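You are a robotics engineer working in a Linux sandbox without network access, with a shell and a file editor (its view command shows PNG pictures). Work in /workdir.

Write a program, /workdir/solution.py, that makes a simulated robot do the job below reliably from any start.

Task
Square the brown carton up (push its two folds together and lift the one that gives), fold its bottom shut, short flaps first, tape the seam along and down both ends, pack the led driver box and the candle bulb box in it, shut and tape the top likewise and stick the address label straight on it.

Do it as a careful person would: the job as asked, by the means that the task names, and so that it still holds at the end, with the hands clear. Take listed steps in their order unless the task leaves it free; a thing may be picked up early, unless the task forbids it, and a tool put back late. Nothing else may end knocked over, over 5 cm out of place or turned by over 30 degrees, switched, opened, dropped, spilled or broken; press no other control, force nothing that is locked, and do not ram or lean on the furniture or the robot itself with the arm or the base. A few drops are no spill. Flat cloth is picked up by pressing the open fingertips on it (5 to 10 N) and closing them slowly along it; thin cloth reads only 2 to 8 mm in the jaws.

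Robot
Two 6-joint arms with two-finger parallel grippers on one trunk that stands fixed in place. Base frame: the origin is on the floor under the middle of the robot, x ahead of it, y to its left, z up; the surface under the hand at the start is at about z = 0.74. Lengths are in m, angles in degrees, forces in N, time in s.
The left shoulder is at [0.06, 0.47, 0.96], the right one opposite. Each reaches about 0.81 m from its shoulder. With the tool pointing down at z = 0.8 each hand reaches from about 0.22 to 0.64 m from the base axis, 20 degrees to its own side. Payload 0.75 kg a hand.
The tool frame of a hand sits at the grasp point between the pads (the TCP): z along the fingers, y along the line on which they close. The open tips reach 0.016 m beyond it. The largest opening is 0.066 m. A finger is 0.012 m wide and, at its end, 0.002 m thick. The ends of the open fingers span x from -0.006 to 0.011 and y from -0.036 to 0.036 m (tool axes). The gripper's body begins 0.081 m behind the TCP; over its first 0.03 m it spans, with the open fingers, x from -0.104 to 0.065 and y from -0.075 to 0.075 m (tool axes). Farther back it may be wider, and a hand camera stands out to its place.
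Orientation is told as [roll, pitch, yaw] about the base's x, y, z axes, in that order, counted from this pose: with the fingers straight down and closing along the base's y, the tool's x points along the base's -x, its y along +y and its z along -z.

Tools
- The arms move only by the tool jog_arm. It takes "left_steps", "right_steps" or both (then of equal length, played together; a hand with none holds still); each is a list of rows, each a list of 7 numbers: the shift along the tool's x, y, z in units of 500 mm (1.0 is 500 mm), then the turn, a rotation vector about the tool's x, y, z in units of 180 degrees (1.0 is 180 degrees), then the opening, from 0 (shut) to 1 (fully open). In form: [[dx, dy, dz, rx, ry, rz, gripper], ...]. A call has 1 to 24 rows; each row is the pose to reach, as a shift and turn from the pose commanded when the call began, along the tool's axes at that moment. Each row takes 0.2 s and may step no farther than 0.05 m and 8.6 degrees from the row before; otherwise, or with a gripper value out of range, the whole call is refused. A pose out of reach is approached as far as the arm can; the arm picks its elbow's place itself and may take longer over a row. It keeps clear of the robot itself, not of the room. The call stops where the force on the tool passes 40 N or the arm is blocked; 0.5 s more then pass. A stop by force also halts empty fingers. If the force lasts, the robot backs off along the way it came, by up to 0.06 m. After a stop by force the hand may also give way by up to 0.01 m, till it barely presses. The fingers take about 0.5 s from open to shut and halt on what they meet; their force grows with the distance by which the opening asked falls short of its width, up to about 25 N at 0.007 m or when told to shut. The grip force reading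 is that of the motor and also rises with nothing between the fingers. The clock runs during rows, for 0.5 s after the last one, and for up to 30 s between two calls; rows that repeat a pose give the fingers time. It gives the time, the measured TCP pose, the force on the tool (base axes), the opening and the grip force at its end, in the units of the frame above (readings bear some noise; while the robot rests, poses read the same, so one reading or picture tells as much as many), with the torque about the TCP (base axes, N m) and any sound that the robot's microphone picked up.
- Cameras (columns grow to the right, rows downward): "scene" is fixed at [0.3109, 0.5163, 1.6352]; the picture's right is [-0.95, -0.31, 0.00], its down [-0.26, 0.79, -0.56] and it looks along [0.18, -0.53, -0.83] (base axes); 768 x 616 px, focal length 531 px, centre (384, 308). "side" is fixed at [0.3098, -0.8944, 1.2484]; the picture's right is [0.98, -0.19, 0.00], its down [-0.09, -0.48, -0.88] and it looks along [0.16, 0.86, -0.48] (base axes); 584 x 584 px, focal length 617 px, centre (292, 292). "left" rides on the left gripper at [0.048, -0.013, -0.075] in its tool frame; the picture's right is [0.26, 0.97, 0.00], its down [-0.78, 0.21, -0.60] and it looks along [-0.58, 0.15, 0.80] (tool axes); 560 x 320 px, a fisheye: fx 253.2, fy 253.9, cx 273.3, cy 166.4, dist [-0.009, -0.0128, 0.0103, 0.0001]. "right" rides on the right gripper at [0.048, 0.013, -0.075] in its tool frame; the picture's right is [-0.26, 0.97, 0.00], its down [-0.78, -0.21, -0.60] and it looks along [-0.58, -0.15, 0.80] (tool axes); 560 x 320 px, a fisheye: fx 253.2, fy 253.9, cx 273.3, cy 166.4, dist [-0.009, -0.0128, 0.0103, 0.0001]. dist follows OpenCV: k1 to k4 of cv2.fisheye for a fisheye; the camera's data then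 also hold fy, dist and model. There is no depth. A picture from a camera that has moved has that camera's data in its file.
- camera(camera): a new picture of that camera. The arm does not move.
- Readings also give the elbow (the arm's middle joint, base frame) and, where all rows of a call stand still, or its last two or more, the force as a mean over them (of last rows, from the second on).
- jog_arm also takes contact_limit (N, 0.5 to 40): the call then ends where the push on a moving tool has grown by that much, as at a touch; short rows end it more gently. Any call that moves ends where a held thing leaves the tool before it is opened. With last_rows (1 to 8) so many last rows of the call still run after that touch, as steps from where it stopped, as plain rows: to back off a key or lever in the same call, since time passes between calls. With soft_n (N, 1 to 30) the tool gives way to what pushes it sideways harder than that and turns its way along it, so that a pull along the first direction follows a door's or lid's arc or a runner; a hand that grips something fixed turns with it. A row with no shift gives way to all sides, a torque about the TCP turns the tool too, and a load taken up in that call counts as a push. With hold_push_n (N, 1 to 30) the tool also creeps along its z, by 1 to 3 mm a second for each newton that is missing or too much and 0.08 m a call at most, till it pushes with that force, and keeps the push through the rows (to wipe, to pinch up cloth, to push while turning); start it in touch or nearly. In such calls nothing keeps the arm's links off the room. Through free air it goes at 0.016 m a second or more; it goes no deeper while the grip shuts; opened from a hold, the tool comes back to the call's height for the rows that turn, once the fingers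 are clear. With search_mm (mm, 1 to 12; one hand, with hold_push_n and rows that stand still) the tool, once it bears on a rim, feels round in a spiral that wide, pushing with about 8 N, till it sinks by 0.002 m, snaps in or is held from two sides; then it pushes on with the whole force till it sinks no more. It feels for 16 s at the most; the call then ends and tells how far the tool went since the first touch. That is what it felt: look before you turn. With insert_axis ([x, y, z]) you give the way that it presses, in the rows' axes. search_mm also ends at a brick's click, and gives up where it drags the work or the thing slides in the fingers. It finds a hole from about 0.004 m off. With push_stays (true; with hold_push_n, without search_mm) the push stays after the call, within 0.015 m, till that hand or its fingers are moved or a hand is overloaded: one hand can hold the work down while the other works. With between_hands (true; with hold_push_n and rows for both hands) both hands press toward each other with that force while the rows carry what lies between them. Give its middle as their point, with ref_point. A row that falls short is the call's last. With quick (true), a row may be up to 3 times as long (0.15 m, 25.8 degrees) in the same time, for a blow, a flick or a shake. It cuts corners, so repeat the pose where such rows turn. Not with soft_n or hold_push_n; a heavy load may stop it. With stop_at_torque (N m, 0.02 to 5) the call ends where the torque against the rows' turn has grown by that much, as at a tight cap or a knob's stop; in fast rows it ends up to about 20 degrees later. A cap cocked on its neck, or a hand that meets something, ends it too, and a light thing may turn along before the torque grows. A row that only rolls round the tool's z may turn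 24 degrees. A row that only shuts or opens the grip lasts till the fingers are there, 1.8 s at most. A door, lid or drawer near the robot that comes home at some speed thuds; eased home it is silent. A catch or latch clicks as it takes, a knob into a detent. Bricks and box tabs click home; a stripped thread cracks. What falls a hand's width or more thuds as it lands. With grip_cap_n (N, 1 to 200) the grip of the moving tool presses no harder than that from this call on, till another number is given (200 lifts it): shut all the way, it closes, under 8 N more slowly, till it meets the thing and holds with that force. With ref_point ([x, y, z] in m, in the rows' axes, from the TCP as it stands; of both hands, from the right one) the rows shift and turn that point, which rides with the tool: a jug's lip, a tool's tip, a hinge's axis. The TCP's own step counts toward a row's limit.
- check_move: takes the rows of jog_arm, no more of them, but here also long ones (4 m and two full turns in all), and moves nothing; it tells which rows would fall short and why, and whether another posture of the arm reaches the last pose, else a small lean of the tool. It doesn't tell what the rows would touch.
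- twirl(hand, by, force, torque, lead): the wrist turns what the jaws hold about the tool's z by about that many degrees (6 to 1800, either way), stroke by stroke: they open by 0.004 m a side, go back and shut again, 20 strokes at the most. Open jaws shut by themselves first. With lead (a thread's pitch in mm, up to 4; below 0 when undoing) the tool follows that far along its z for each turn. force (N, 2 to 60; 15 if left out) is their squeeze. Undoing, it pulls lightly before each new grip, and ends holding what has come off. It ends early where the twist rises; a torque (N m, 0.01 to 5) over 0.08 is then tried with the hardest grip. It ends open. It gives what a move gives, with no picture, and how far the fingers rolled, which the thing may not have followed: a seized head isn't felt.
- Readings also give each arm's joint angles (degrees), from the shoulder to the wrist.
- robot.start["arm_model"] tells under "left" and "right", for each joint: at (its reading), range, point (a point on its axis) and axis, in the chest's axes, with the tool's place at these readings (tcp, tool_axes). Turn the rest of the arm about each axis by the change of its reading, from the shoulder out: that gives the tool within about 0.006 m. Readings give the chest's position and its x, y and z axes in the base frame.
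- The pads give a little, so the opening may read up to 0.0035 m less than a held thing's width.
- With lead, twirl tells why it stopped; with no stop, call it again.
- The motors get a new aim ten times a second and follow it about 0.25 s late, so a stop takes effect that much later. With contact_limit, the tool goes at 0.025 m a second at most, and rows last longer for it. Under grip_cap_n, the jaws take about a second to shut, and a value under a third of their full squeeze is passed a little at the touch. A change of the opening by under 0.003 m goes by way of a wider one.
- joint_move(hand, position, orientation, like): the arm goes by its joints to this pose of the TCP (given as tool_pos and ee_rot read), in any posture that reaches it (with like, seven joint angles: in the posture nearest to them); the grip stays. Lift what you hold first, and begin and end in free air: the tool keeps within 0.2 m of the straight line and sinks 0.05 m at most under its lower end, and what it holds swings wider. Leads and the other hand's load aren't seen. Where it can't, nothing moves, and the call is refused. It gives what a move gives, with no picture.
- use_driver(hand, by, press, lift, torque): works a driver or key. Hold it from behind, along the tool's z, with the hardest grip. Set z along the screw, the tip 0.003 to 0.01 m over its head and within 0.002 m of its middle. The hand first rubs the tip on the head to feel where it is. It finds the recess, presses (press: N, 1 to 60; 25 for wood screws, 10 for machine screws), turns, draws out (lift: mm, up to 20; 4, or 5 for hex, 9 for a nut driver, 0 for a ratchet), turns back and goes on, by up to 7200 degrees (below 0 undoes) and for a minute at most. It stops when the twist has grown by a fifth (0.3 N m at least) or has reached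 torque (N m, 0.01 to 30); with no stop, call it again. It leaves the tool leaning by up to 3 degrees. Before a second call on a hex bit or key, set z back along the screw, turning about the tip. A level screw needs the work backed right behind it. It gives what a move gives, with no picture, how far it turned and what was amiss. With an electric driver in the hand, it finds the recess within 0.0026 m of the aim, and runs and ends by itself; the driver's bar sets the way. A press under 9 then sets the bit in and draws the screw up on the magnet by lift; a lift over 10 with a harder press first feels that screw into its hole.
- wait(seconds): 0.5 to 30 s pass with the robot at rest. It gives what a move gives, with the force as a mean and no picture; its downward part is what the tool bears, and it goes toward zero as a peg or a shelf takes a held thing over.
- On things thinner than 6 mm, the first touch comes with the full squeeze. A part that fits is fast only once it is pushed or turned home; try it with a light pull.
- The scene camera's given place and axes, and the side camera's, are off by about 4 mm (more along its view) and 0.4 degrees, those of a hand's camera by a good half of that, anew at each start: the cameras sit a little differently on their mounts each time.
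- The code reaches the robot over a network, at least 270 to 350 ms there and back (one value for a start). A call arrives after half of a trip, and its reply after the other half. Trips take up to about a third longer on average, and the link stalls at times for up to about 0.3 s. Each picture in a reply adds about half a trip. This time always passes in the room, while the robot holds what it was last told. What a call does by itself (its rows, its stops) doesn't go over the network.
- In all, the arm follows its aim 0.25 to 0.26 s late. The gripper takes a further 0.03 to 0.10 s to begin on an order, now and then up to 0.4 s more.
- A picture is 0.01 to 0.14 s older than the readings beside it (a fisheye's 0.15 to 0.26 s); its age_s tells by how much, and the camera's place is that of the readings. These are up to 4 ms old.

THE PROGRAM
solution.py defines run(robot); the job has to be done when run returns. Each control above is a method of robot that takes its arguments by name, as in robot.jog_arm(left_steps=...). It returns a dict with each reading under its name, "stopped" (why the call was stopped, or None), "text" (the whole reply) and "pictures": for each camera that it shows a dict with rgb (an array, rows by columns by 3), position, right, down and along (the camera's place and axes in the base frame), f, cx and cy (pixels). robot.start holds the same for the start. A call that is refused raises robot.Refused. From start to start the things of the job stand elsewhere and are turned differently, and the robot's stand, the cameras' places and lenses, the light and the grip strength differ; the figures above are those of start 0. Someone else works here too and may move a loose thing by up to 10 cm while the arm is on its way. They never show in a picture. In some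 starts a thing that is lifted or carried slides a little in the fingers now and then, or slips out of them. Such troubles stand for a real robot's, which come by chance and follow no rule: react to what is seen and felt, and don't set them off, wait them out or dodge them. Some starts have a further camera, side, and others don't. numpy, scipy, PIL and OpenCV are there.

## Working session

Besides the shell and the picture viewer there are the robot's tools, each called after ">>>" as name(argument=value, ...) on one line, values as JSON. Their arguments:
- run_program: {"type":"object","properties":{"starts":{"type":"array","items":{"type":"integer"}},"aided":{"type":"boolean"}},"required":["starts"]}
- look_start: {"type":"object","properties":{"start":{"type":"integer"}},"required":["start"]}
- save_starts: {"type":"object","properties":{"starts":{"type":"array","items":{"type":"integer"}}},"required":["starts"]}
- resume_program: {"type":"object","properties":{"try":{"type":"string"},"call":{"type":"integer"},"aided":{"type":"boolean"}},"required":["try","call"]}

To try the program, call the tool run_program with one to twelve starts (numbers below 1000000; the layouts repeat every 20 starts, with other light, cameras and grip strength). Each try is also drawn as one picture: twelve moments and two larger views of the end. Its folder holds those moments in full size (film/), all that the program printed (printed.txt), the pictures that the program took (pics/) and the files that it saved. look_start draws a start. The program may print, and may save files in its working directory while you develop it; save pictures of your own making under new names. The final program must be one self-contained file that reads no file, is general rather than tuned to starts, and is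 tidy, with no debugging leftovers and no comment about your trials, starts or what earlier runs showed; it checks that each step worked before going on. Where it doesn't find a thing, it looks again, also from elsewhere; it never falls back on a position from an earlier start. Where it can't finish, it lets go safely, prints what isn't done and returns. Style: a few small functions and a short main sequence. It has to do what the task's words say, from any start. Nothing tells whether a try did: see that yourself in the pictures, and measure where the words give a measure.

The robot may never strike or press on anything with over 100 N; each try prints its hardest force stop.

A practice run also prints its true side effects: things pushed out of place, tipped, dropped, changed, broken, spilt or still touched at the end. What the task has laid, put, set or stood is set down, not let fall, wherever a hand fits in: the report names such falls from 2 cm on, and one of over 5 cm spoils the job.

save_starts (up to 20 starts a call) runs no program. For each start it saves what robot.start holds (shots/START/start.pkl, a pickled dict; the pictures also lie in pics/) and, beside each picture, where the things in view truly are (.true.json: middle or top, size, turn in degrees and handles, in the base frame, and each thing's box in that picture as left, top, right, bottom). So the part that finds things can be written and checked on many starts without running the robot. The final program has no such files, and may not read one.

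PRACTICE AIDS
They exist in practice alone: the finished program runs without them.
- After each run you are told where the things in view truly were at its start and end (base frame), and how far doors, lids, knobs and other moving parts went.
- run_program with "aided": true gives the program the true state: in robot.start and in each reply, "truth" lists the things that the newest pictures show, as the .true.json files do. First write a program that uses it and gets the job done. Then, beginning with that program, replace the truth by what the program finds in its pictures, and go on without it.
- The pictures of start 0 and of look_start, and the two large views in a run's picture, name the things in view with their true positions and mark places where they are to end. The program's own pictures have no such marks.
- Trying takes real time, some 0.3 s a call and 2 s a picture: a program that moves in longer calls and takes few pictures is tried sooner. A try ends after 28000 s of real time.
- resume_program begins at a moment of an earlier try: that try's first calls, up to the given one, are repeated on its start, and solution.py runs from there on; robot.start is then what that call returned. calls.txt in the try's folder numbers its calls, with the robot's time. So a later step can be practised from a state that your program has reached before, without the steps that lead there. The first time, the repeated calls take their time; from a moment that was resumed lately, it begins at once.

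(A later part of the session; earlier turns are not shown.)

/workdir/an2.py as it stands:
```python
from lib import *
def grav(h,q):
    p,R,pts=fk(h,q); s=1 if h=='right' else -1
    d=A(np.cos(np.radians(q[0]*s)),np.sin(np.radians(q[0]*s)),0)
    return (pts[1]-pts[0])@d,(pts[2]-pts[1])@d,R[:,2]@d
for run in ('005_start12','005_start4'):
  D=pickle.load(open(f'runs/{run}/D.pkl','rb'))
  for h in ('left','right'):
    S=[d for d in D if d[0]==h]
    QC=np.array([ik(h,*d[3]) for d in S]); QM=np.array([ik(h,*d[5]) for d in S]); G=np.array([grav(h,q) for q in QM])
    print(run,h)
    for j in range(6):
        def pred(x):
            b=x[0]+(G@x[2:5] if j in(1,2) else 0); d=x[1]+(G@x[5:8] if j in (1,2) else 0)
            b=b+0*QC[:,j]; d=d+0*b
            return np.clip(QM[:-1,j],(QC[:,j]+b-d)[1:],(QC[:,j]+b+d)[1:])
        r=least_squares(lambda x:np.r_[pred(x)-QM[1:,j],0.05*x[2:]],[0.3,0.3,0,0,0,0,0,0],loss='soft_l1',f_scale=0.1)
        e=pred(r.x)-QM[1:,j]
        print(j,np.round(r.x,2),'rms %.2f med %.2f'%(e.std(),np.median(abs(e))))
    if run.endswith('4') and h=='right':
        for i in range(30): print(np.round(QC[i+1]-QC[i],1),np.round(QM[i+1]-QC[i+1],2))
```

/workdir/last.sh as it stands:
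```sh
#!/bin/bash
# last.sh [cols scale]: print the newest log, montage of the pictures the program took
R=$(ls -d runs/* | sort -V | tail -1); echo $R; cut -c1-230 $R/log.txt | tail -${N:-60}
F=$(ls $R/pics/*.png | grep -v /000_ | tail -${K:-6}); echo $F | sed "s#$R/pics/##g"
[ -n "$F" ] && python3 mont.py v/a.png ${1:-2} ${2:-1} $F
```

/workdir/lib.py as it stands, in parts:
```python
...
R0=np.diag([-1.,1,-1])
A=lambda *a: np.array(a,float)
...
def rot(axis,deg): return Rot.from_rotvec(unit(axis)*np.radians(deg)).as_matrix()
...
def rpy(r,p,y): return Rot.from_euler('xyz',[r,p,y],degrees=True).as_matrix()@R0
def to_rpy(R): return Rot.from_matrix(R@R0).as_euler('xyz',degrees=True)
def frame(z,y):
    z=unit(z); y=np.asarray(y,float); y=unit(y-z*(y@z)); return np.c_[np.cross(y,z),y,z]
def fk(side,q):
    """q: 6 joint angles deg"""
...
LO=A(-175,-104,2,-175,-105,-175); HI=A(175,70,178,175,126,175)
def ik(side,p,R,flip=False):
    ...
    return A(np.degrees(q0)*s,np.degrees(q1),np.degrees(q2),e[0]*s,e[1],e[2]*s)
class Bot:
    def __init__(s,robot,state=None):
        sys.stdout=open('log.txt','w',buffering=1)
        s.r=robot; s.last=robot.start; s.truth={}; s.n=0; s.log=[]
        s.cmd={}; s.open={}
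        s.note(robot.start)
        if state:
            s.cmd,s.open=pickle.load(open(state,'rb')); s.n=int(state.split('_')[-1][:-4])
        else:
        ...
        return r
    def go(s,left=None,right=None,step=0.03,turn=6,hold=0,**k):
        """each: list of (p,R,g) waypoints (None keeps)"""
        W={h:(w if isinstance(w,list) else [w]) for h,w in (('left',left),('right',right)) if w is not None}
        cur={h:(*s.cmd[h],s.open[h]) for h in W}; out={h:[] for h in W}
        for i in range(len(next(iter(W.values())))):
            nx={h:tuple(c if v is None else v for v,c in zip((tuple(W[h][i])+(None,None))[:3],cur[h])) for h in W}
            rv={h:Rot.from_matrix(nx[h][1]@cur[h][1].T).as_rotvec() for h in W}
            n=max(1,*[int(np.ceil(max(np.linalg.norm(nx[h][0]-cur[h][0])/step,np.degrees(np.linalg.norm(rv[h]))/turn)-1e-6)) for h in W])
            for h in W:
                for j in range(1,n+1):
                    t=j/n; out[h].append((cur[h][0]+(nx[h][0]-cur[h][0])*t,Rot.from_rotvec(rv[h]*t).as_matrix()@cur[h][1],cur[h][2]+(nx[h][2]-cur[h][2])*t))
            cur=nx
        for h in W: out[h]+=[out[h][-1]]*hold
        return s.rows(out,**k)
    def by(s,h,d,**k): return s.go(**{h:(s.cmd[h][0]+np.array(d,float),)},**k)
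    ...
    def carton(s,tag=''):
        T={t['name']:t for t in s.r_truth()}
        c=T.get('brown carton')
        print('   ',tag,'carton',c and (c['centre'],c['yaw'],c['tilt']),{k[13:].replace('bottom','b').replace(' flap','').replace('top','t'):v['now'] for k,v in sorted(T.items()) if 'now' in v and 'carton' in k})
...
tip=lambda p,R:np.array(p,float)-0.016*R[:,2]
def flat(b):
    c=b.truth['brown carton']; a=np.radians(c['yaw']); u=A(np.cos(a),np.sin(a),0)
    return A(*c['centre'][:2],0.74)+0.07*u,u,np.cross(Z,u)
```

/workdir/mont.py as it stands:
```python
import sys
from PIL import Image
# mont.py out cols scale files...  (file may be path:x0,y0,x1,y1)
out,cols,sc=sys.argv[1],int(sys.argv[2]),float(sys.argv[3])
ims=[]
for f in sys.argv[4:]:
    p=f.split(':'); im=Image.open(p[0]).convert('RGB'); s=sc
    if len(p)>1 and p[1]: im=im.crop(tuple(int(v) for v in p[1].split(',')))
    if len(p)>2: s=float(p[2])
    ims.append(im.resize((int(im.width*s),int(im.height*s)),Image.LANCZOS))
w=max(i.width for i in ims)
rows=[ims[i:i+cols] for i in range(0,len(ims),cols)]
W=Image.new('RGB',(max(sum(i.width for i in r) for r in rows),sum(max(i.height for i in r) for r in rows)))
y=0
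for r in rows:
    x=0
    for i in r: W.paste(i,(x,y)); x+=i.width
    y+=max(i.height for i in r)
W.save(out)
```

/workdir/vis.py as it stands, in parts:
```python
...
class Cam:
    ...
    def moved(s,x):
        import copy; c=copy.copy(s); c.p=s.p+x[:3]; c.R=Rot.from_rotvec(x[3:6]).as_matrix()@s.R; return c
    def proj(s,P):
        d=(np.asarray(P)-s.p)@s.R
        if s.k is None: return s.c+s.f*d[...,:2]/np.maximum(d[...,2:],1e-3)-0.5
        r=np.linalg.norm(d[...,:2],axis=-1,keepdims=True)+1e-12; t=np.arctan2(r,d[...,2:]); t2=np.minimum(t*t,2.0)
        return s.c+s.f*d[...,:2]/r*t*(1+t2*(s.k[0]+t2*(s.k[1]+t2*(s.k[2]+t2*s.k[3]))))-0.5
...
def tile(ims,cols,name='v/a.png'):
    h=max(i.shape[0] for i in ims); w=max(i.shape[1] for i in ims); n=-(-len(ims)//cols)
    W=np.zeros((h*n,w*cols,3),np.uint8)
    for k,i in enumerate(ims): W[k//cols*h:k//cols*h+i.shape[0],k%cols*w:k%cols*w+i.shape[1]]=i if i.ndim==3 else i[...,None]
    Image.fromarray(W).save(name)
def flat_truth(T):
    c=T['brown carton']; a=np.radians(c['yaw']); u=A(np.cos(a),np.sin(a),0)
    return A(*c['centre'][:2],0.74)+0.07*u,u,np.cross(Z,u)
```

View /workdir/v/a.png

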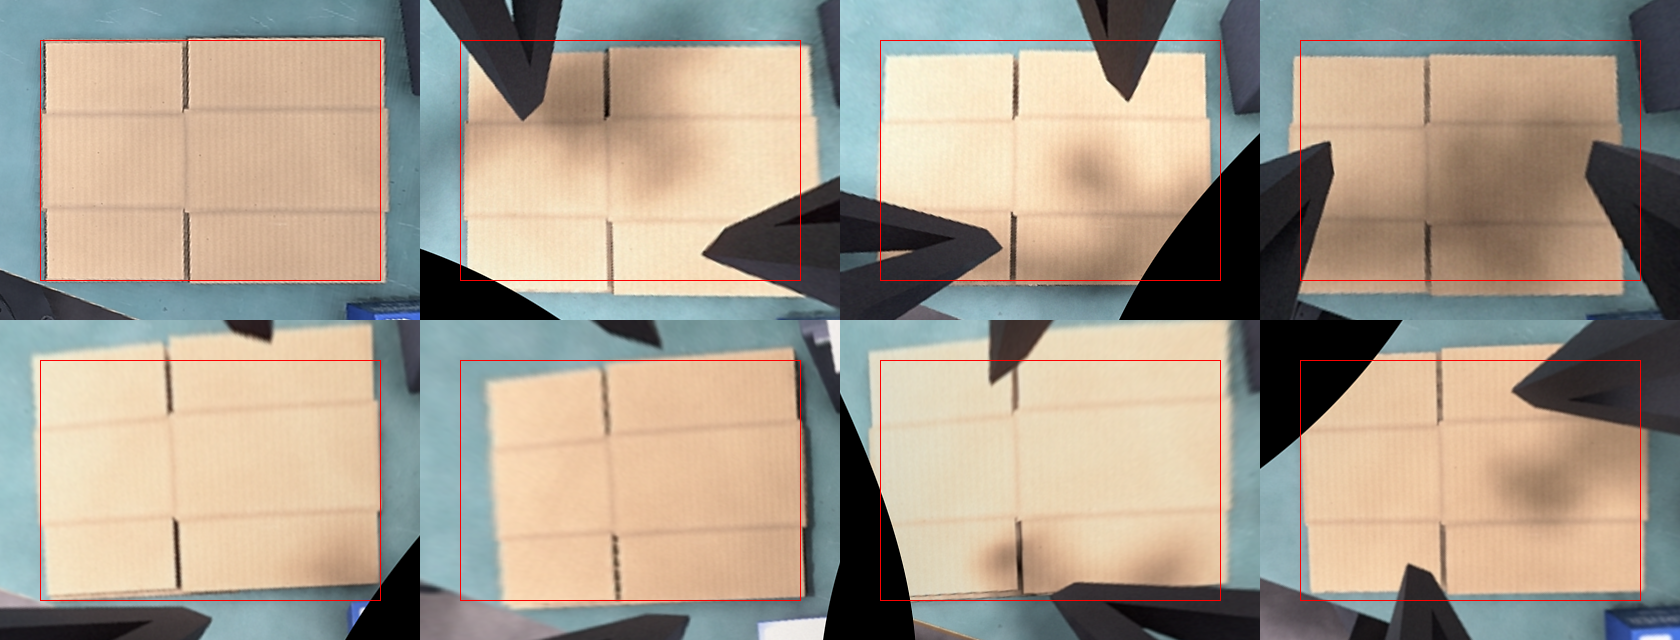

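View /workdir/v/b.png

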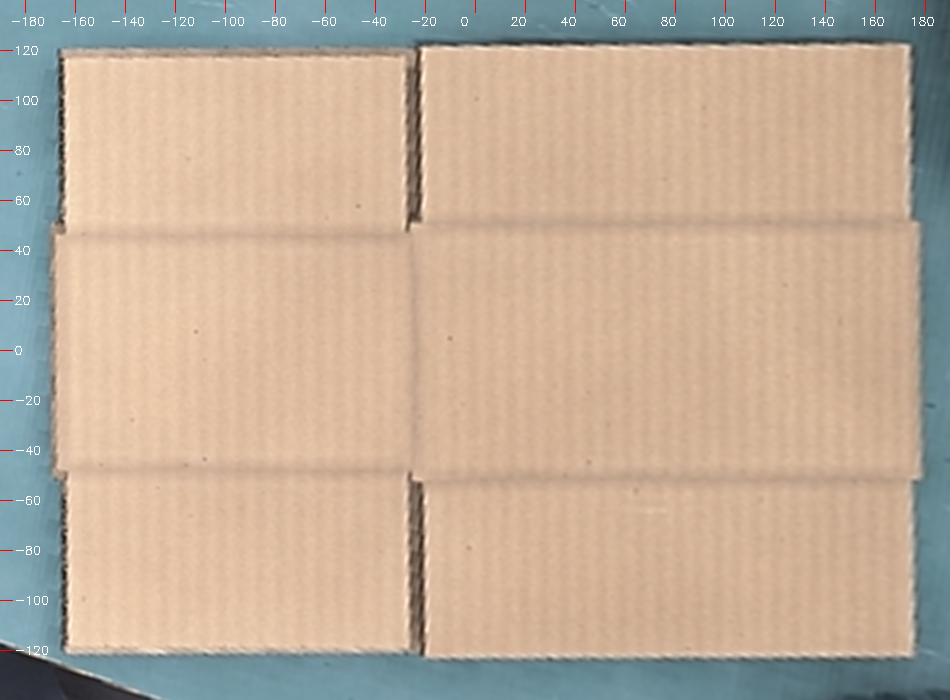

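```bash
cd /workdir; cat >> vis.py <<'E'
from scipy.ndimage import map_coordinates, gaussian_filter1d
def seg(a,b,n,m=0.008):
    a,b=A(*a),A(*b); L=np.linalg.norm(b-a); t=np.linspace(m,L-m,max(2,int(L/0.01)))/L
    return a+t[:,None]*(b-a),np.tile(A(*n),(len(t),1))
def flat_edges():
    E=[]
    for s in (1,-1):
        E+=[seg((-.167,s*.1185,.007),(-.032,s*.1185,.012),(0,s,0)),seg((-.026,s*.1212,.0125),(.168,s*.1212,.0125),(0,s,0)),
            seg((-.167,s*.05,.007),(-.167,s*.1185,.007),(-1,0,0)),seg((.168,s*.05,.0125),(.168,s*.121,.0125),(1,0,0)),
            seg((-.032,s*.05,.012),(-.032,s*.1185,.012),(1,0,0)),seg((-.026,s*.05,.0125),(-.026,s*.121,.0125),(-1,0,0))]
    E+=[seg((-.171,-.047,.007),(-.171,.047,.007),(-1,0,0)),seg((.171,-.047,.0125),(.171,.047,.0125),(1,0,0))]
    return np.vstack([e[0] for e in E]),np.vstack([e[1] for e in E])
def find_edges(cam,F,P,T,N,rng,valid=None,thr=4):
    uv=cam.proj(P); t=cam.proj(P+T*1e-3)-uv; n=t[:,::-1]*[1,-1]; n/=np.linalg.norm(n,axis=1,keepdims=True)+1e-12
    n*=np.sign(((cam.proj(P+N*1e-3)-uv)*n).sum(1))[:,None]
    s=np.arange(-rng-2,rng+2.01,0.5); Q=uv[:,None]+s[None,:,None]*n[:,None]
    pr=map_coordinates(F,[Q[...,1],Q[...,0]],order=1,mode='nearest')
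    g=-gaussian_filter1d(pr,1.6,axis=1,order=1)*2
    ok=map_coordinates(np.ones(F.shape,np.float32) if valid is None else valid.astype(np.float32),[Q[...,1],Q[...,0]],order=0,cval=0)>0.5
    g=g*ok; g[:,:4]=0; g[:,-4:]=0
    k=np.clip((g*(1-0.5*(s/(rng+2))**2)).argmax(1),1,len(s)-2); i=np.arange(len(P))
    a,b,c=g[i,k-1],g[i,k],g[i,k+1]; d=s[k]+0.5*np.clip(0.5*(a-c)/np.minimum(a-2*b+c,-1e-6),-1,1)
    return uv+d[:,None]*n,n,(b>thr)&(a>0)&(c>0)
E
cat > cal1.py <<'E'
from vis import *
from scipy.optimize import minimize
out={}
for run in sys.argv[1:]:
    D,T=pickle.load(open(f'runs/{run}/D.pkl','rb')); o,u,v=flat_truth(T); B=np.c_[u,v,Z]
    P,N=flat_edges(); P=o+P@B.T; N=N@B.T; Tn=np.cross(Z,N)
    masks={}
    for h in ('left','right'):
        m=np.max([d[1]['rgb'].max(2) for d in D if d[0]==h],0)>125
        masks[h]=cv2.erode(cv2.morphologyEx(m.astype(np.uint8),cv2.MORPH_OPEN,np.ones((5,5))),np.ones((7,7)))>0
    res=[];ims=[]
    for h,pic,m,q,qp in D:
        c=Cam(pic); F=c.rgb[...,0].astype(np.float32); x=np.zeros(6)
        card=cv2.GaussianBlur(((F>c.rgb[...,1]*1.0)&(F>c.rgb[...,2]*1.1)&(F>90)).astype(np.float32),(0,0),2)*200
        for rng in (30,20,12,6,4,2,2):
            e,n,ok=find_edges(c.moved(x),card if rng>6 else F,P,Tn,N,rng,masks.get(h))
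            x=least_squares(lambda x:np.r_[((c.moved(x).proj(P[ok])-e[ok])*n[ok]).sum(1),x[:3]/0.03,x[3:]/0.1],x,loss='soft_l1' if rng>6 else 'cauchy',f_scale=max(rng/8,0.5)).x
        r=((c.moved(x).proj(P[ok])-e[ok])*n[ok]).sum(1)
        res.append((h,c.moved(x).p,c.moved(x).R,c.p,c.R,m,q,qp,np.median(abs(r)),ok.sum(),P[ok],e[ok],n[ok],pic))
        if len(res)%4==1: print(h,ok.sum(),'%.2f'%np.median(abs(r)),np.round(x[:3]*1000,1),np.round(np.degrees(x[3:]),1),None if m is None else np.round(np.degrees(m[1].T@x[3:]),1))
    pickle.dump(res,open(f'runs/{run}/C.pkl','wb'))
    tile([masks[h].astype(np.uint8)*255 for h in masks],2,'v/b.png')
E
python3 cal1.py 006_start11 006_start10
```

```text
scene 134 0.19 [ 2.7  7.1 -8.9] [-0.3 -0.1 -0.5] None
left 105 0.16 [ 1.5 -0.3 -4.7] [ 1.7 -1.5 -0.1] [-2.2 -0.6  0.2]
left 91 0.13 [-3.9 -7.   1. ] [ 0.1 -2.3  0.2] [ 2.  -1.2  0.3]
left 110 0.21 [-7.2 -4.8  0.6] [ 0.2 -3.8  0.5] [-2.7  2.6 -0.8]
left 110 0.15 [-5.3 -8.6  1.7] [ 0.7 -2.1 -0.3] [1.1 1.6 1.1]
left 97 0.18 [-10.7  -8.7  -4.3] [ 3.3 -2.9  1.6] [-4.  -0.2 -2.5]
right 103 0.12 [-0.2 -2.3 -1. ] [ 1.   2.5 -2.4] [-1.7  0.4  3.1]
right 109 0.14 [-0.5 -7.  -2.6] [ 1.5  2.3 -1.5] [-2.3 -1.7  1.4]
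right 134 0.22 [-2.1 -2.5 -4.8] [ 2.   2.1 -2.1] [-0.6 -2.   2.9]
right 100 0.16 [  2.2 -10.   -5.8] [ 1.6  2.5 -1.5] [-0.6 -2.8  1.7]
right 87 0.18 [13.4  2.9 -0.8] [-0.5  2.6 -3. ] [2.8 0.5 2.9]
right 98 0.19 [12.9 -3.6 -2. ] [ 0.4  3.4 -1.6] [ 2.9 -0.5  2.4]
scene 28 0.23 [ -3.1   3.7 116.2] [ 3.6  0.6 -0.9] None
left 107 0.26 [ 2.1 -3.5  5.8] [ 3.1  0.3 -3.9] [-2.6  1.9  3.8]
left 107 0.21 [ 3.4 -1.1  5.5] [ 4.1 -0.9 -2.7] [-2.3  1.5  4.1]
left 88 0.17 [1.3 3.3 4.1] [ 0.6  0.4 -4.4] [-2.   1.2  3.8]
left 109 0.17 [ 5.2 -1.1  7.9] [ 3.2  0.9 -2.5] [0.4 1.9 3.7]
left 121 0.16 [10.3 -4.9  7. ] [ 3.7  1.1 -2.9] [ 2.2 -0.1  4.4]
right 94 0.17 [-4.8  4.2  1.3] [-2.7 -2.6  1.5] [ 2.8  1.2 -2.7]
right 105 0.19 [-0.8  1.1  2.2] [-2.9 -2.1  1.5] [ 2.1  3.  -1.2]
right 104 0.19 [-1.3  0.8  1.7] [-2.6 -2.   1.6] [ 0.5  2.6 -2.4]
right 105 0.14 [-0.5  4.4  3.2] [-2.8 -1.8  1. ] [-1.5  2.7 -1.8]
right 107 0.20 [-2.5  4.2  2.8] [-2.3 -2.6  1.2] [ 2.7  2.  -1.6]
right 86 0.27 [-4.9  6.8 -3.7] [-2.6 -2.4  0.9] [ 2.4 -2.1 -1.7]
```

```bash
cd /workdir; cat > cal2.py <<'E'
from vis import *
from an2g import grav
def variants(name):
    return name
for run in sys.argv[1:]:
    C=pickle.load(open(f'runs/{run}/C.pkl','rb'))
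    for h in ('left','right'):
        S=[c for c in C if c[0]==h and c[8]<0.3]
        Q=[ik(h,*c[5],flip=c[6][4]<0) for c in S]; cams=[Cam(c[13]) for c in S]
        mp=np.mean([c[5][1].T@(c[3]-c[5][0]) for c in S],0); mR=Rot.from_matrix([c[5][1].T@c[4] for c in S]).mean().as_matrix()
        print(run,h,len(S),'mount',mp)
        def pose(x,i,use):
            q=Q[i]; g=grav(h,q); dq=x[:6].copy()
            p,R,_=fk(h,q+dq)
            if 'tool' in use: p=p+R@x[6:9]*1e-3; R=R@Rot.from_rotvec(np.radians(x[9:12])).as_matrix()
            if 'base' in use: Rb=Rot.from_rotvec(np.radians(x[15:18])).as_matrix(); sh=A(.06,.47 if h=='left' else -.47,.96); p=sh+Rb@(p-sh)+x[12:15]*1e-3; R=Rb@R
            if 'tcprot' in use: R=Rot.from_rotvec(np.radians(x[18:21])).as_matrix()@R
            if 'grav' in use: R=Rot.from_rotvec(np.radians(x[21])*np.cross(R[:,2],-Z)).as_matrix()@R; p=p+Z*1e-3*(x[22]*(g[0]+g[1]-0.4))
            if 'shift' in use: p=p+x[12:15]*1e-3
            return p,R
        for use in (('j',),('j','tool'),('j','tool','base'),('tcprot','shift'),('tcprot','shift','tool'),('tcprot','shift','tool','grav'),('j','tcprot','shift','tool','grav')):
            def res(x):
                r=[]
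                if 'j' not in use: x=np.r_[np.zeros(6),x[6:]]
                for i,c in enumerate(S):
                    p,R=pose(x,i,use); cam=cams[i]; cam.p=p+R@mp; cam.R=R@mR
                    r.append(((cam.proj(c[10])-c[11])*c[12]).sum(1))
                return np.concatenate(r)
            x=least_squares(lambda x:np.r_[res(x),0.3*x],np.zeros(23),loss='soft_l1').x
            ep=[];er=[]
            for i,c in enumerate(S):
                p,R=pose(x,i,use); Rt=c[2]@mR.T; pt=c[1]-Rt@mp
                ep.append((pt-p)*1000); er.append(np.degrees(Rot.from_matrix(Rt@R.T).as_rotvec()))
            print('  ',use,'px %.2f'%np.median(abs(res(x))),'mm',np.round(np.std(ep,0),1),'deg',np.round(np.std(er,0),2),[round(float(v),1) for v in x if abs(v)>1e-3])
E
sed -n 1,5p an2.py > an2g.py; python3 cal2.py 006_start11 006_start10
```

```text
006_start11 left 22 mount [ 0.0472 -0.0128 -0.075 ]
   ('j',) px 0.42 mm [2.7 1.9 1.5] deg [0.33 0.43 0.27] [1.6, 0.1, -0.2, -3.4, -0.7, 2.6]
   ('j', 'tool') px 0.46 mm [2.8 1.6 1.6] deg [0.28 0.51 0.22] [1.6, -0.3, 0.1, -3.4, -0.8, 1.3, 0.7, 0.8, 3.8, 0.0, -0.4, -1.3]
   ('j', 'tool', 'base') px 0.45 mm [2.9 1.6 1.5] deg [0.29 0.52 0.21] [0.8, -0.4, 0.2, -3.4, -0.7, 1.2, 1.0, 0.8, 3.9, -0.0, -0.4, -1.2, 0.9, -0.2, 0.8, -0.0, 0.3, -0.8]
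   ('tcprot', 'shift') px 3.25 mm [2.9 2.9 4.3] deg [1.41 0.83 0.82] [-5.2, -4.2, -5.3, 0.9, -4.3, -0.8]
   ('tcprot', 'shift', 'tool') px 0.85 mm [3.3 2.  4. ] deg [0.38 0.71 0.68] [1.6, 2.3, -2.0, 1.1, -0.4, -6.5, -2.2, -6.5, -2.7, 2.2, -4.0, -6.1]
   ('tcprot', 'shift', 'tool', 'grav') px 0.87 mm [3.5 2.  4. ] deg [0.37 0.77 0.68] [1.6, 2.2, -3.8, 1.1, -0.5, -6.5, -2.0, -6.7, -4.8, 2.3, -3.9, -6.0, -0.4, 2.0]
   ('j', 'tcprot', 'shift', 'tool', 'grav') px 0.45 mm [2.8 1.5 1.6] deg [0.27 0.52 0.23] [1.5, -0.5, 0.4, -3.2, -0.8, 1.4, 0.9, 0.9, 3.5, 0.1, -0.5, -1.4, 0.6, -1.0, -0.7, 0.2, 0.0, -0.4, -0.1, -6.2]
006_start11 right 22 mount [ 0.0476  0.0126 -0.0752]
   ('j',) px 0.65 mm [2.6 2.3 1.7] deg [0.29 0.2  0.22] [-0.9, 0.2, -0.3, 2.2, 1.1, 0.4]
   ('j', 'tool') px 0.39 mm [1.8 1.  1.7] deg [0.26 0.31 0.2 ] [-0.9, -0.3, 0.0, 2.1, 1.0, 0.4, 1.5, 1.1, 4.1, -0.1, -0.3, 0.4]
   ('j', 'tool', 'base') px 0.34 mm [1.6 0.8 1.2] deg [0.19 0.24 0.19] [-0.6, -0.9, 0.1, 2.1, 1.0, 0.2, 1.7, 1.2, 5.8, 0.1, -0.4, 0.2, -1.0, 1.7, 1.8, -0.2, 0.6, -0.6]
   ('tcprot', 'shift') px 1.68 mm [3.2 2.5 1.9] deg [0.73 0.33 0.55] [1.7, -5.7, 1.3, 1.1, 2.9, -2.2]
   ('tcprot', 'shift', 'tool') px 0.71 mm [2.1 1.4 1.9] deg [0.25 0.41 0.51] [0.3, 2.2, 13.5, 0.6, -0.4, -2.5, -1.1, -6.5, 10.1, 1.4, 3.0, -4.3]
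   ('tcprot', 'shift', 'tool', 'grav') px 0.69 mm [1.9 1.2 1.9] deg [0.19 0.35 0.51] [0.1, 2.2, 11.8, 0.6, -0.4, -2.3, -1.2, -6.8, 6.7, 1.4, 2.9, -4.1, -0.5, 16.0]
   ('j', 'tcprot', 'shift', 'tool', 'grav') px 0.34 mm [1.6 0.8 1.8] deg [0.2  0.27 0.21] [-0.9, -0.3, -0.1, 1.9, 0.8, 0.2, 1.4, 1.6, 5.9, 0.1, -0.4, 0.2, -0.3, -0.8, 0.2, 0.0, 0.6, -0.3, -0.1, 6.9]
006_start10 left 21 mount [ 0.0479 -0.0123 -0.0751]
   ('j',) px 0.75 mm [2.8 2.8 1.4] deg [0.56 0.31 0.26] [0.1, 0.2, -0.8, -1.0, 2.0, -3.4]
   ('j', 'tool') px 0.56 mm [3.3 3.4 1.6] deg [0.6  0.61 0.27] [0.1, -0.1, -0.5, -0.9, 1.8, -1.9, -1.3, 1.5, -0.4, 0.0, 0.6, 1.9]
   ('j', 'tool', 'base') px 0.38 mm [1.6 3.2 1.2] deg [0.57 0.3  0.23] [0.2, 1.0, -0.7, -0.8, 2.2, -1.8, 1.8, -0.4, -4.8, -0.1, 0.1, 1.8, 6.7, -1.3, 1.7, -0.2, -0.2, -0.2]
   ('tcprot', 'shift') px 1.82 mm [2.3 2.8 1.7] deg [1.09 0.7  0.73] [0.9, 2.5, 7.2, 2.5, 0.6, -3.7]
   ('tcprot', 'shift', 'tool') px 0.98 mm [3.6 3.3 2. ] deg [0.78 0.76 0.63] [-3.0, 2.8, 9.4, 0.6, 0.5, 2.4, -1.4, 3.6, 15.0, 2.0, 0.2, -1.5]
   ('tcprot', 'shift', 'tool', 'grav') px 0.96 mm [3.6 3.2 1.9] deg [0.77 0.75 0.63] [-3.2, 2.7, 9.5, 0.6, 0.5, 2.4, -1.7, 4.1, 14.0, 1.9, 0.1, -1.5, -0.0, 13.1]
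   ('j', 'tcprot', 'shift', 'tool', 'grav') px 0.38 mm [1.9 3.2 1.2] deg [0.59 0.36 0.21] [-0.0, 0.6, -0.6, -0.5, 2.2, -1.6, 1.9, -0.3, -6.1, -0.1, 0.1, 1.6, 5.5, -3.6, 0.4, 0.3, -0.2, -0.8, -0.4, -1.3]
006_start10 right 22 mount [ 0.048   0.0126 -0.0751]
   ('j',) px 0.69 mm [1.7 1.8 1.9] deg [0.23 0.18 0.16] [0.6, 0.5, -0.3, -2.4, 0.2, -0.5]
   ('j', 'tool') px 0.49 mm [1.3 1.4 1.8] deg [0.28 0.24 0.19] [0.6, 0.3, -0.2, -2.3, 0.1, -0.4, 1.1, 1.1, -0.8, 0.5, 0.3, -0.4]
   ('j', 'tool', 'base') px 0.36 mm [0.8 1.2 0.9] deg [0.21 0.16 0.15] [0.3, 0.1, -0.1, -2.3, 0.4, -0.3, 3.2, 0.5, -2.7, 0.2, -0.1, -0.3, -1.1, 5.1, 0.2, -0.8, -0.5, 0.3]
   ('tcprot', 'shift') px 1.39 mm [1.7 2.4 2. ] deg [0.32 0.33 0.32] [-1.3, -0.2, -3.7, -2.2, -2.5, 2.0]
   ('tcprot', 'shift', 'tool') px 0.54 mm [1.2 2.  1.8] deg [0.4  0.25 0.25] [1.9, -0.1, 0.7, -0.4, -0.1, 2.8, -1.0, 0.5, -0.9, -2.5, -3.2, 4.1]
   ('tcprot', 'shift', 'tool', 'grav') px 0.53 mm [1.2 2.  1.9] deg [0.39 0.25 0.25] [1.7, -0.2, 0.3, -0.4, -0.1, 2.8, -1.1, 0.2, -2.6, -2.5, -3.2, 4.1, -0.2, 8.6]
   ('j', 'tcprot', 'shift', 'tool', 'grav') px 0.38 mm [0.7 1.3 1.5] deg [0.27 0.15 0.16] [0.1, 0.0, 0.2, -2.1, 0.3, -0.5, 3.4, 0.3, -4.1, 0.4, 0.0, -0.5, -2.7, 7.9, -1.6, -0.5, -0.5, 0.1, 0.0, -14.7]
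```

```bash
cd /workdir; python3 - <<'E'
s=open('lib.py').read()
head=s[:s.index('class Bot:')]
head+='''
def ik_near(side,p,R,q):
    c=[ik(side,p,R,f) for f in (False,True)]
    if c[0] is None: return None
    c=[q+(x-q+180)%360-180 for x in c]
    return min(c,key=lambda x:np.abs(x-q).sum())
def play(side,q):
    a=0.306*np.cos(np.radians(78.8-q[1])); b=0.3*np.cos(np.radians(q[1]+q[2]-90))
    return A(0,0.25+3.4*a+0.9*b,0.48,0,-0.06,0),A(0.17,0.25+1.4*a+1.0*b,0.58,0.25,0.3,0.24)
OFFS={10:{'left':A(0.1,0.2,-0.8,-1.0,2.0,-3.4),'right':A(0.6,0.5,-0.3,-2.4,0.2,-0.5)},
      11:{'left':A(1.6,0.1,-0.2,-3.4,-0.7,2.6),'right':A(-0.9,0.2,-0.3,2.2,1.1,0.4)}}
class Bot:
    def __init__(s,robot,state=None,offs=None):
        sys.stdout=open('log.txt','w',buffering=1)
        s.r=robot; s.last=robot.start; s.truth={}; s.n=0; s.mem={}
        s.note(robot.start)
        if state:
            s.__dict__.update(pickle.load(open(state,'rb'))); s.note(robot.start)
        else:
            s.dq=offs or {h:np.zeros(6) for h in ('left','right')}; s.sent={}; s.cmd={}; s.qd={}; s.dir={}; s.open={}
            for h in ('left','right'): s.sync(h); s.open[h]=1.0
    def sync(s,h):
        s.sent[h]=s.read(h); s.cmd[h]=s.meas(h); s.qd[h]=s.q(h); s.dir[h]=np.zeros(6)
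    def save(s):
        pickle.dump({k:v for k,v in s.__dict__.items() if k not in('r',)},open(f'state_{s.n}.pkl','wb'))
    def note(s,r):
        if 'left_tool_pos' in r: s.last={k:v for k,v in r.items() if k!='pictures'}
        s.tr=r.get('truth',[])
        for t in s.tr: s.truth[t['name']]=t
    def call(s,name,**k):
        r=getattr(s.r,name)(**k); s.n+=1; s.note(r)
        if r.get('stopped'): print('  STOPPED',s.n,name,r['stopped'][:130])
        for l in r['text'].split('\\n'):
            if not l.startswith(('time','left_','right_','chest','taken','stops so far','stopped in','left joints allow','right joints allow')) and name!='check_move': print('  >>',s.n,l)
        return r
    def read(s,h): return np.array(s.last[h+'_tool_pos']),rpy(*s.last[h+'_ee_rot'])
    def q(s,h):
        j=np.delete(np.array(s.last[h+'_joint angles']),2); q=ik_near(h,*s.read(h),j)
        return (j if q is None else np.clip(q,j-0.05,j+0.05))+s.dq[h]
    def meas(s,h): return fk(h,s.q(h))[:2]
    def show(s,tag='',hs='lr'):
        for h in ('left','right'):
            if h[0] not in hs: continue
            p,R=s.meas(h); c,Rc=s.cmd[h]
            print(f"[{s.n}] {tag} {h[0]} p",np.round(p,4),'err',np.round((p-c)*1000,1),np.round(np.degrees(Rot.from_matrix(R@Rc.T).as_rotvec()),1),'F',s.last[h+'_ft_force'],'w',s.last[h+'_grip_width'],'g',s.last[h+'_gripper_force'])
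    def aim(s,h,q):
        s.dir[h]=np.clip(s.dir[h]+(q-s.qd[h])/0.15,-1,1); s.qd[h]=q
        b,d=play(h,q); qc=q-s.dq[h]-b+d*s.dir[h]
        return qc,fk(h,qc)[:2]
    def jm(s,h,p,R,flip=False):
        q=ik(h,np.array(p,float),R,flip); qc,(pc,Rc)=s.aim(h,q)
        r=s.call('joint_move',hand=h,position=[float(v) for v in pc],orientation=[float(v) for v in to_rpy(Rc)],like=[float(v) for v in np.insert(qc,2,0)])
        s.cmd[h]=(np.array(p,float),R); s.sent[h]=(pc,Rc)
        if r['stopped']: s.sync(h)
        s.save(); return r
    def rows(s,paths,**k):
        n=len(next(iter(paths.values())))
        for i in range(0,n,24):
            args={}
            for h,P in paths.items():
                p0,Ra=s.sent[h]; rows=[]
                for p,R,g in P[i:i+24]:
                    q=ik_near(h,p,R,s.qd[h])
                    if q is None or (q<LO-1).any() or (q>HI+1).any(): raise ValueError(f'out of reach {h} {p} {q}')
                    qc,(pc,Rc)=s.aim(h,q)
                    rows.append([*map(float,Ra.T@(pc-p0)/0.5),*map(float,Rot.from_matrix(Ra.T@Rc).as_rotvec()/np.pi),float(g)])
                args[h+'_steps']=rows; s.sent[h]=(pc,Rc); s.cmd[h]=(p,R); s.open[h]=g
            r=s.call('jog_arm',**args,**k)
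            if r['stopped']:
                for h in paths: s.sync(h)
            s.save()
            if r['stopped']: break
        return r
'''
head+=s[s.index('    def go(s'):]
open('lib.py','w').write(head)
E
cat > solution.py <<'E'
import sys; sys.path.insert(0,'/workdir')
from lib import *
def run(robot):
    b=Bot(robot,offs=OFFS[10])
    goal=A(0.43,0.05,0.74); gy=-90
    b.jm('right',A(0.33,-0.35,1.0),R0)
    for it in range(3):
        o,u,v=flat(b); yaw=b.truth['brown carton']['yaw']; dy=(gy-yaw+180)%360-180
        if abs(dy)<2 and np.linalg.norm(goal-o)<0.006: break
        R=rpy(0,0,-dy/2); R2=rpy(0,0,dy/2)
        b.jm('left',tip(o+0.05*Z,R),R)
        for z in (0.02,0.012,0.008):
            b.go(left=(tip(o+z*Z,R),),step=0.01); b.show(f'z{z}','l')
        b.go(left=(tip(goal+0.008*Z,R2),R2),step=0.012,turn=4,hold=2); b.show('drag','l'); b.carton()
        b.go(left=b.meas('left'))
        b.by('left',0.05*Z); b.carton()
    o,u,v=flat(b); print(o,u)
    t=np.radians(15)
    RL=frame(-Z*np.cos(t)+u*np.sin(t),v); RR=frame(-Z*np.cos(t)-u*np.sin(t),-v)
    print(to_rpy(RL),to_rpy(RR))
    pl=o-0.195*u; pr=o+0.195*u
    for h,p,R in (('left',pl,RL),('right',pr,RR)):
        print(h,ik(h,tip(p,R),R))
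        b.jm(h,tip(p+0.08*Z,R),R)
    b.go(left=(tip(pl+0.03*Z,RL),),right=(tip(pr+0.03*Z,RR),)); b.show()
    for z in (0.012,0.006,0.002,-0.002):
        b.go(left=(tip(pl+z*Z,RL),),right=(tip(pr+z*Z,RR),),step=0.005); b.show(f'z{z}')
E
```

```text
(no output)
```

>>> run_program(starts=[10], aided=true)

```text
start 10: the program crashed; ended at 48 s after 26 calls; force stops 0; side effects: none; picture: runs/007_start10/film.png
truly, at the start (base frame, m): brown carton middle [0.378, 0.083, 0.742], turned 9.0 degrees; led driver box middle [0.314, -0.302, 0.76], turned 55.0 degrees; brown carton inside top [0.385, 0.039, 0.813], turned 9.0 degrees; candle bulb box middle [0.453, -0.313, 0.76], turned 69.0 degrees; address label middle [0.622, -0.304, 0.815], turned -84.0 degrees; brown carton left bottom flap middle [0.362, -0.003, 0.748], turned to 0.0 degrees (shut 90.0, open 0.0); brown carton left wall middle [0.348, 0.078, 0.748], turned to 2.0 degrees (shut 90.0, open 0.0); brown carton front bottom flap middle [0.392, -0.002, 0.742], turned to 0.0 degrees (shut 90.0, open 0.0); brown carton left top flap middle [0.335, 0.16, 0.748], turned to 0.0 degrees (shut 90.0, open 0.0); brown carton front top flap middle [0.364, 0.168, 0.742], turned to 0.0 degrees (shut 90.0, open 0.0); label feeder middle [0.648, -0.301, 0.777], turned -84.0 degrees; brown carton back wall middle [0.516, 0.106, 0.751], turned to 178.0 degrees (shut 90.0, open 0.0); brown carton back bottom flap middle [0.53, 0.021, 0.751], turned to 0.0 degrees (shut 90.0, open 0.0); brown carton back top flap middle [0.502, 0.191, 0.751], turned to 0.0 degrees (shut 90.0, open 0.0); brown carton right bottom flap middle [0.559, 0.03, 0.744], turned to -0.0 degrees (shut 90.0, open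 0.0); brown carton right top flap middle [0.532, 0.192, 0.744], turned to -0.0 degrees (shut 90.0, open 0.0)
truly, at the end (base frame, m): brown carton middle [0.409, 0.044, 0.742], turned 3.0 degrees; led driver box middle [0.314, -0.302, 0.76], turned 55.0 degrees; brown carton inside top [0.411, -0.001, 0.813], turned 3.0 degrees; candle bulb box middle [0.453, -0.313, 0.76], turned 69.0 degrees; address label middle [0.622, -0.304, 0.815], turned -84.0 degrees; brown carton left wall middle [0.379, 0.042, 0.748], turned to 2.0 degrees (shut 90.0, open 0.0); brown carton left top flap middle [0.374, 0.124, 0.748], turned to 0.0 degrees (shut 90.0, open 0.0); brown carton left bottom flap middle [0.383, -0.04, 0.748], turned to 0.0 degrees (shut 90.0, open 0.0); brown carton front top flap middle [0.404, 0.13, 0.742], turned to 0.1 degrees (shut 90.0, open 0.0); brown carton front bottom flap middle [0.414, -0.042, 0.742], turned to 0.1 degrees (shut 90.0, open 0.0); brown carton back wall middle [0.548, 0.052, 0.751], turned to 178.0 degrees (shut 90.0, open 0.0); brown carton back top flap middle [0.544, 0.138, 0.751], turned to 0.0 degrees (shut 90.0, open 0.0); brown carton back bottom flap middle [0.553, -0.035, 0.751], turned to 0.0 degrees (shut 90.0, open 0.0); brown carton right top flap middle [0.574, 0.136, 0.744], turned to -0.0 degrees (shut 90.0, open 0.0); brown carton right bottom flap middle [0.583, -0.029, 0.744], turned to -0.0 degrees (shut 90.0, open 0.0); label feeder middle [0.648, -0.301, 0.777], turned -84.0 degrees
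truly, parts that move: brown carton left bottom flap turns from 90 (shut) to 0 (open) degrees: 0 at the start, 0 to 0 on the way, 0 at the end; brown carton left wall turns from 90 (shut) to 0 (open) degrees: 2 at the start, 2 to 2 on the way, 2 at the end; brown carton front bottom flap turns from 90 (shut) to 0 (open) degrees: 0 at the start, 0 to 0.1 on the way, 0.1 at the end; brown carton left top flap turns from 90 (shut) to 0 (open) degrees: 0 at the start, 0 to 0 on the way, 0 at the end; brown carton front top flap turns from 90 (shut) to 0 (open) degrees: 0 at the start, 0 to 0.1 on the way, 0.1 at the end; brown carton back wall turns from 90 (shut) to 0 (open) degrees: 178 at the start, 178 to 178 on the way, 178 at the end; brown carton back bottom flap turns from 90 (shut) to 0 (open) degrees: 0 at the start, 0 to 0 on the way, 0 at the end; brown carton back top flap turns from 90 (shut) to 0 (open) degrees: 0 at the start, 0 to 0 on the way, 0 at the end
Traceback (most recent call last):
  File "solution.py", line 24, in run
    b.jm(h,tip(p+0.08*Z,R),R)
    ~~~~^^^^^^^^^^^^^^^^^^^^^
  File "/workdir/lib.py", line 90, in jm
    q=ik(h,np.array(p,float),R,flip); qc,(pc,Rc)=s.aim(h,q)
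                                                 ~~~~~^^^^^
  File "/workdir/lib.py", line 86, in aim
    s.dir[h]=np.clip(s.dir[h]+(q-s.qd[h])/0.15,-1,1); s.qd[h]=q
                               ~^~~~~~~~
TypeError: unsupported operand type(s) for -: 'NoneType' and 'float'
```

```bash
cd /workdir; ./last.sh | cut -c1-140
```

```text
runs/007_start10
[3] z0.02 l p [0.4484 0.0949 0.7766] err [1.3 1.  0.6] [-0.1  0.2  0.3] F [1.2, -1.5, 4.3] w 0.0659 g 0.0
[4] z0.012 l p [0.4479 0.0951 0.7701] err [0.7 1.2 2.1] [-0.1  0.3  0.2] F [-3.0, 2.9, 6.9] w 0.0655 g 0.0
[5] z0.008 l p [0.4487 0.0946 0.7699] err [1.6 0.6 5.9] [-0.3  0.   0.2] F [-5.1, 5.3, 11.0] w 0.0651 g 0.0
[7] drag l p [0.4345 0.0511 0.7697] err [4.5 1.1 5.7] [-0.2 -0.2  1. ] F [-9.0, 10.8, 6.5] w 0.0659 g 0.0
     carton ([0.403, 0.049, 0.742], 4.0, 0) {'back b': 0.0, 'back t': 0.0, 'back wall': 178.0, 'front b': 0.1, 'front t': 0.1, 'left b': 0.0
     carton ([0.403, 0.049, 0.742], 4.0, 0) {'back b': 0.0, 'back t': 0.0, 'back wall': 178.0, 'front b': 0.1, 'front t': 0.1, 'left b': 0.0
[11] z0.02 l p [0.472  0.0553 0.7746] err [-0.8  1.4 -1.4] [0.  0.3 0.5] F [-4.3, 4.4, 2.5] w 0.0659 g 0.1
[12] z0.012 l p [0.4727 0.0545 0.7706] err [-0.2  0.6  2.6] [-0.1  0.2  0.5] F [-2.1, 3.2, 5.9] w 0.0655 g 0.1
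[13] z0.008 l p [0.4729 0.0543 0.7697] err [0.  0.4 5.7] [-0.1  0.2  0.5] F [-11.0, 11.6, 10.4] w 0.0647 g 0.1
[15] drag l p [0.4325 0.0499 0.7703] err [ 2.5 -0.1  6.3] [-0.6 -0.3  0.4] F [8.1, -9.1, -0.4] w 0.0659 g 0.0
     carton ([0.407, 0.045, 0.742], 3.0, 0) {'back b': 0.0, 'back t': 0.0, 'back wall': 178.0, 'front b': 0.1, 'front t': 0.1, 'left b': 0.0
     carton ([0.407, 0.045, 0.742], 3.0, 0) {'back b': 0.0, 'back t': 0.0, 'back wall': 178.0, 'front b': 0.1, 'front t': 0.1, 'left b': 0.0
[19] z0.02 l p [0.4769 0.0493 0.7756] err [-0.   0.6 -0.4] [ 0.4 -0.   0.3] F [-3.8, 4.4, 3.0] w 0.0659 g 0.0
[20] z0.012 l p [0.4782 0.0488 0.7704] err [1.3 0.1 2.4] [ 0.  -0.3  0.3] F [-4.2, 4.7, 5.5] w 0.0659 g 0.1
[21] z0.008 l p [0.4787 0.0481 0.7699] err [ 1.8 -0.6  5.9] [-0.1 -0.4  0.3] F [1.3, -2.1, 7.5] w 0.0651 g 0.0
[23] drag l p [0.4333 0.0509 0.7699] err [3.3 0.9 5.9] [-0.4 -0.5  0.2] F [8.1, -9.2, -1.6] w 0.0659 g 0.0
     carton ([0.409, 0.044, 0.742], 3.0, 0) {'back b': 0.0, 'back t': 0.0, 'back wall': 178.0, 'front b': 0.1, 'front t': 0.1, 'left b': 0.0
     carton ([0.409, 0.044, 0.742], 3.0, 0) {'back b': 0.0, 'back t': 0.0, 'back wall': 178.0, 'front b': 0.1, 'front t': 0.1, 'left b': 0.0
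[0.4789 0.0477 0.74  ] [0.9986 0.0523 0.    ]
[  0. -15.   3.] [   0.  -15. -177.]
left [ 68.8555  41.0908  90.3647 -20.1417  45.5821  85.6564]
right None
```

```bash
cd /workdir; cat >> lib.py <<'E'
def cr(a,b): return a[0]*b[1]-a[1]*b[0]
def push_path(o,u,r,f,ang,c=0.125):
    """r,f in carton axes; returns contact points and final centre"""
    pts=[]; o=o.copy(); th=0; n=max(1,int(abs(ang)/3)); B=np.c_[u,np.cross(Z,u),Z]
    for i in range(n+1):
        Rm=rot(Z,ang*i/n)@B; pts.append((o+Rm@r,Rm@f,o.copy()))
        o=o+Rm@f*(c*c/cr(r,f))*np.radians(ang/n)
    return pts
def drag(b,o,goal):
    R=rpy(0,0,-20)
    b.go(left=(tip(o+0.05*Z,R),R,0)); b.go(left=(tip(o+0.007*Z,R),),step=0.015)
    b.go(left=(tip(goal+0.007*Z,R),),step=0.015); b.show('drag','l')
    b.go(left=b.meas('left')); b.by('left',0.05*Z)
def arrange(b,goal,gy):
    b.jm('left',tip(flat(b)[0]+0.1*Z,rpy(0,0,-20)),rpy(0,0,-20))
    for it in range(6):
        o,u,v=flat(b); dy=(gy-b.truth['brown carton']['yaw']+180)%360-180
        print('flat',o,dy)
        if abs(dy)<2: break
        a=np.clip(dy,-55,55); best=None
        for s in (1,-1):
            r=A(s*0.145,-s*np.sign(a)*0.121,0); f=A(0,s*np.sign(a),0)
            P=push_path(o,u,r,f,a); mid=(P[0][2]+P[-1][2])/2
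            sh=A(0.43,0.2,0.74)-mid if abs(a)>10 else 0*Z
            xs=[(p+sh)[0] for p,_,_ in P]; cost=max(abs(min(xs)-0.43),abs(max(xs)-0.43))
            if best is None or cost<best[0]: best=(cost,r,f,sh)
        _,r,f,sh=best
        if np.linalg.norm(sh)>0.03:
            drag(b,o,o+sh); o,u,v=flat(b); print('  dragged',o)
        P=push_path(o,u,r,f,a); R=rpy(0,0,-20); off=0.008
        p0=P[0][0]-P[0][1]*0.03
        b.go(left=[(tip(p0+0.05*Z,R),R,0),(tip(p0+0.004*Z,R),)])
        b.go(left=[(tip(p-f*off+0.004*Z,R),) for p,f,_ in P],step=0.015); b.show('push','l')
        print('  expect',P[-1][2]); b.go(left=[(b.cmd['left'][0]-P[-1][1]*0.01,),(b.cmd['left'][0]-P[-1][1]*0.01+0.05*Z,)])
    drag(b,o,goal); print('final',flat(b))
E
cat > solution.py <<'E'
import sys; sys.path.insert(0,'/workdir')
from lib import *
def run(robot):
    b=Bot(robot,offs=OFFS[10])
    b.jm('right',A(0.33,-0.35,1.0),R0)
    arrange(b,A(0.43,0.05,0.74),-90)
    o,u,v=flat(b); print(o,u)
    t=np.radians(15)
    RL=frame(-Z*np.cos(t)+u*np.sin(t),v); RR=frame(-Z*np.cos(t)-u*np.sin(t),-v)
    print(to_rpy(RL),to_rpy(RR))
    pl=o-0.195*u; pr=o+0.195*u
    for h,p,R in (('left',pl,RL),('right',pr,RR)):
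        print(h,ik(h,tip(p,R),R))
        b.jm(h,tip(p+0.08*Z,R),R)
    b.go(left=(tip(pl+0.03*Z,RL),None,1),right=(tip(pr+0.03*Z,RR),)); b.show()
    for z in (0.012,0.006,0.002,-0.002):
        b.go(left=(tip(pl+z*Z,RL),),right=(tip(pr+z*Z,RR),),step=0.005); b.show(f'z{z}')
    b.go(left=(tip(pl+0.004*Z,RL),),right=(tip(pr+0.004*Z,RR),)); b.show()
    for d in (0.012,0.018,0.024,0.03,0.036,0.045):
        r=b.go(left=(tip(pl+0.004*Z+d*u,RL),),right=(tip(pr+0.004*Z-d*u,RR),),step=0.005); b.show(f'd{d}'); b.carton()
        if r['stopped']: break
    b.pic('side');b.pic('right')
E
```

```text
(no output)
```

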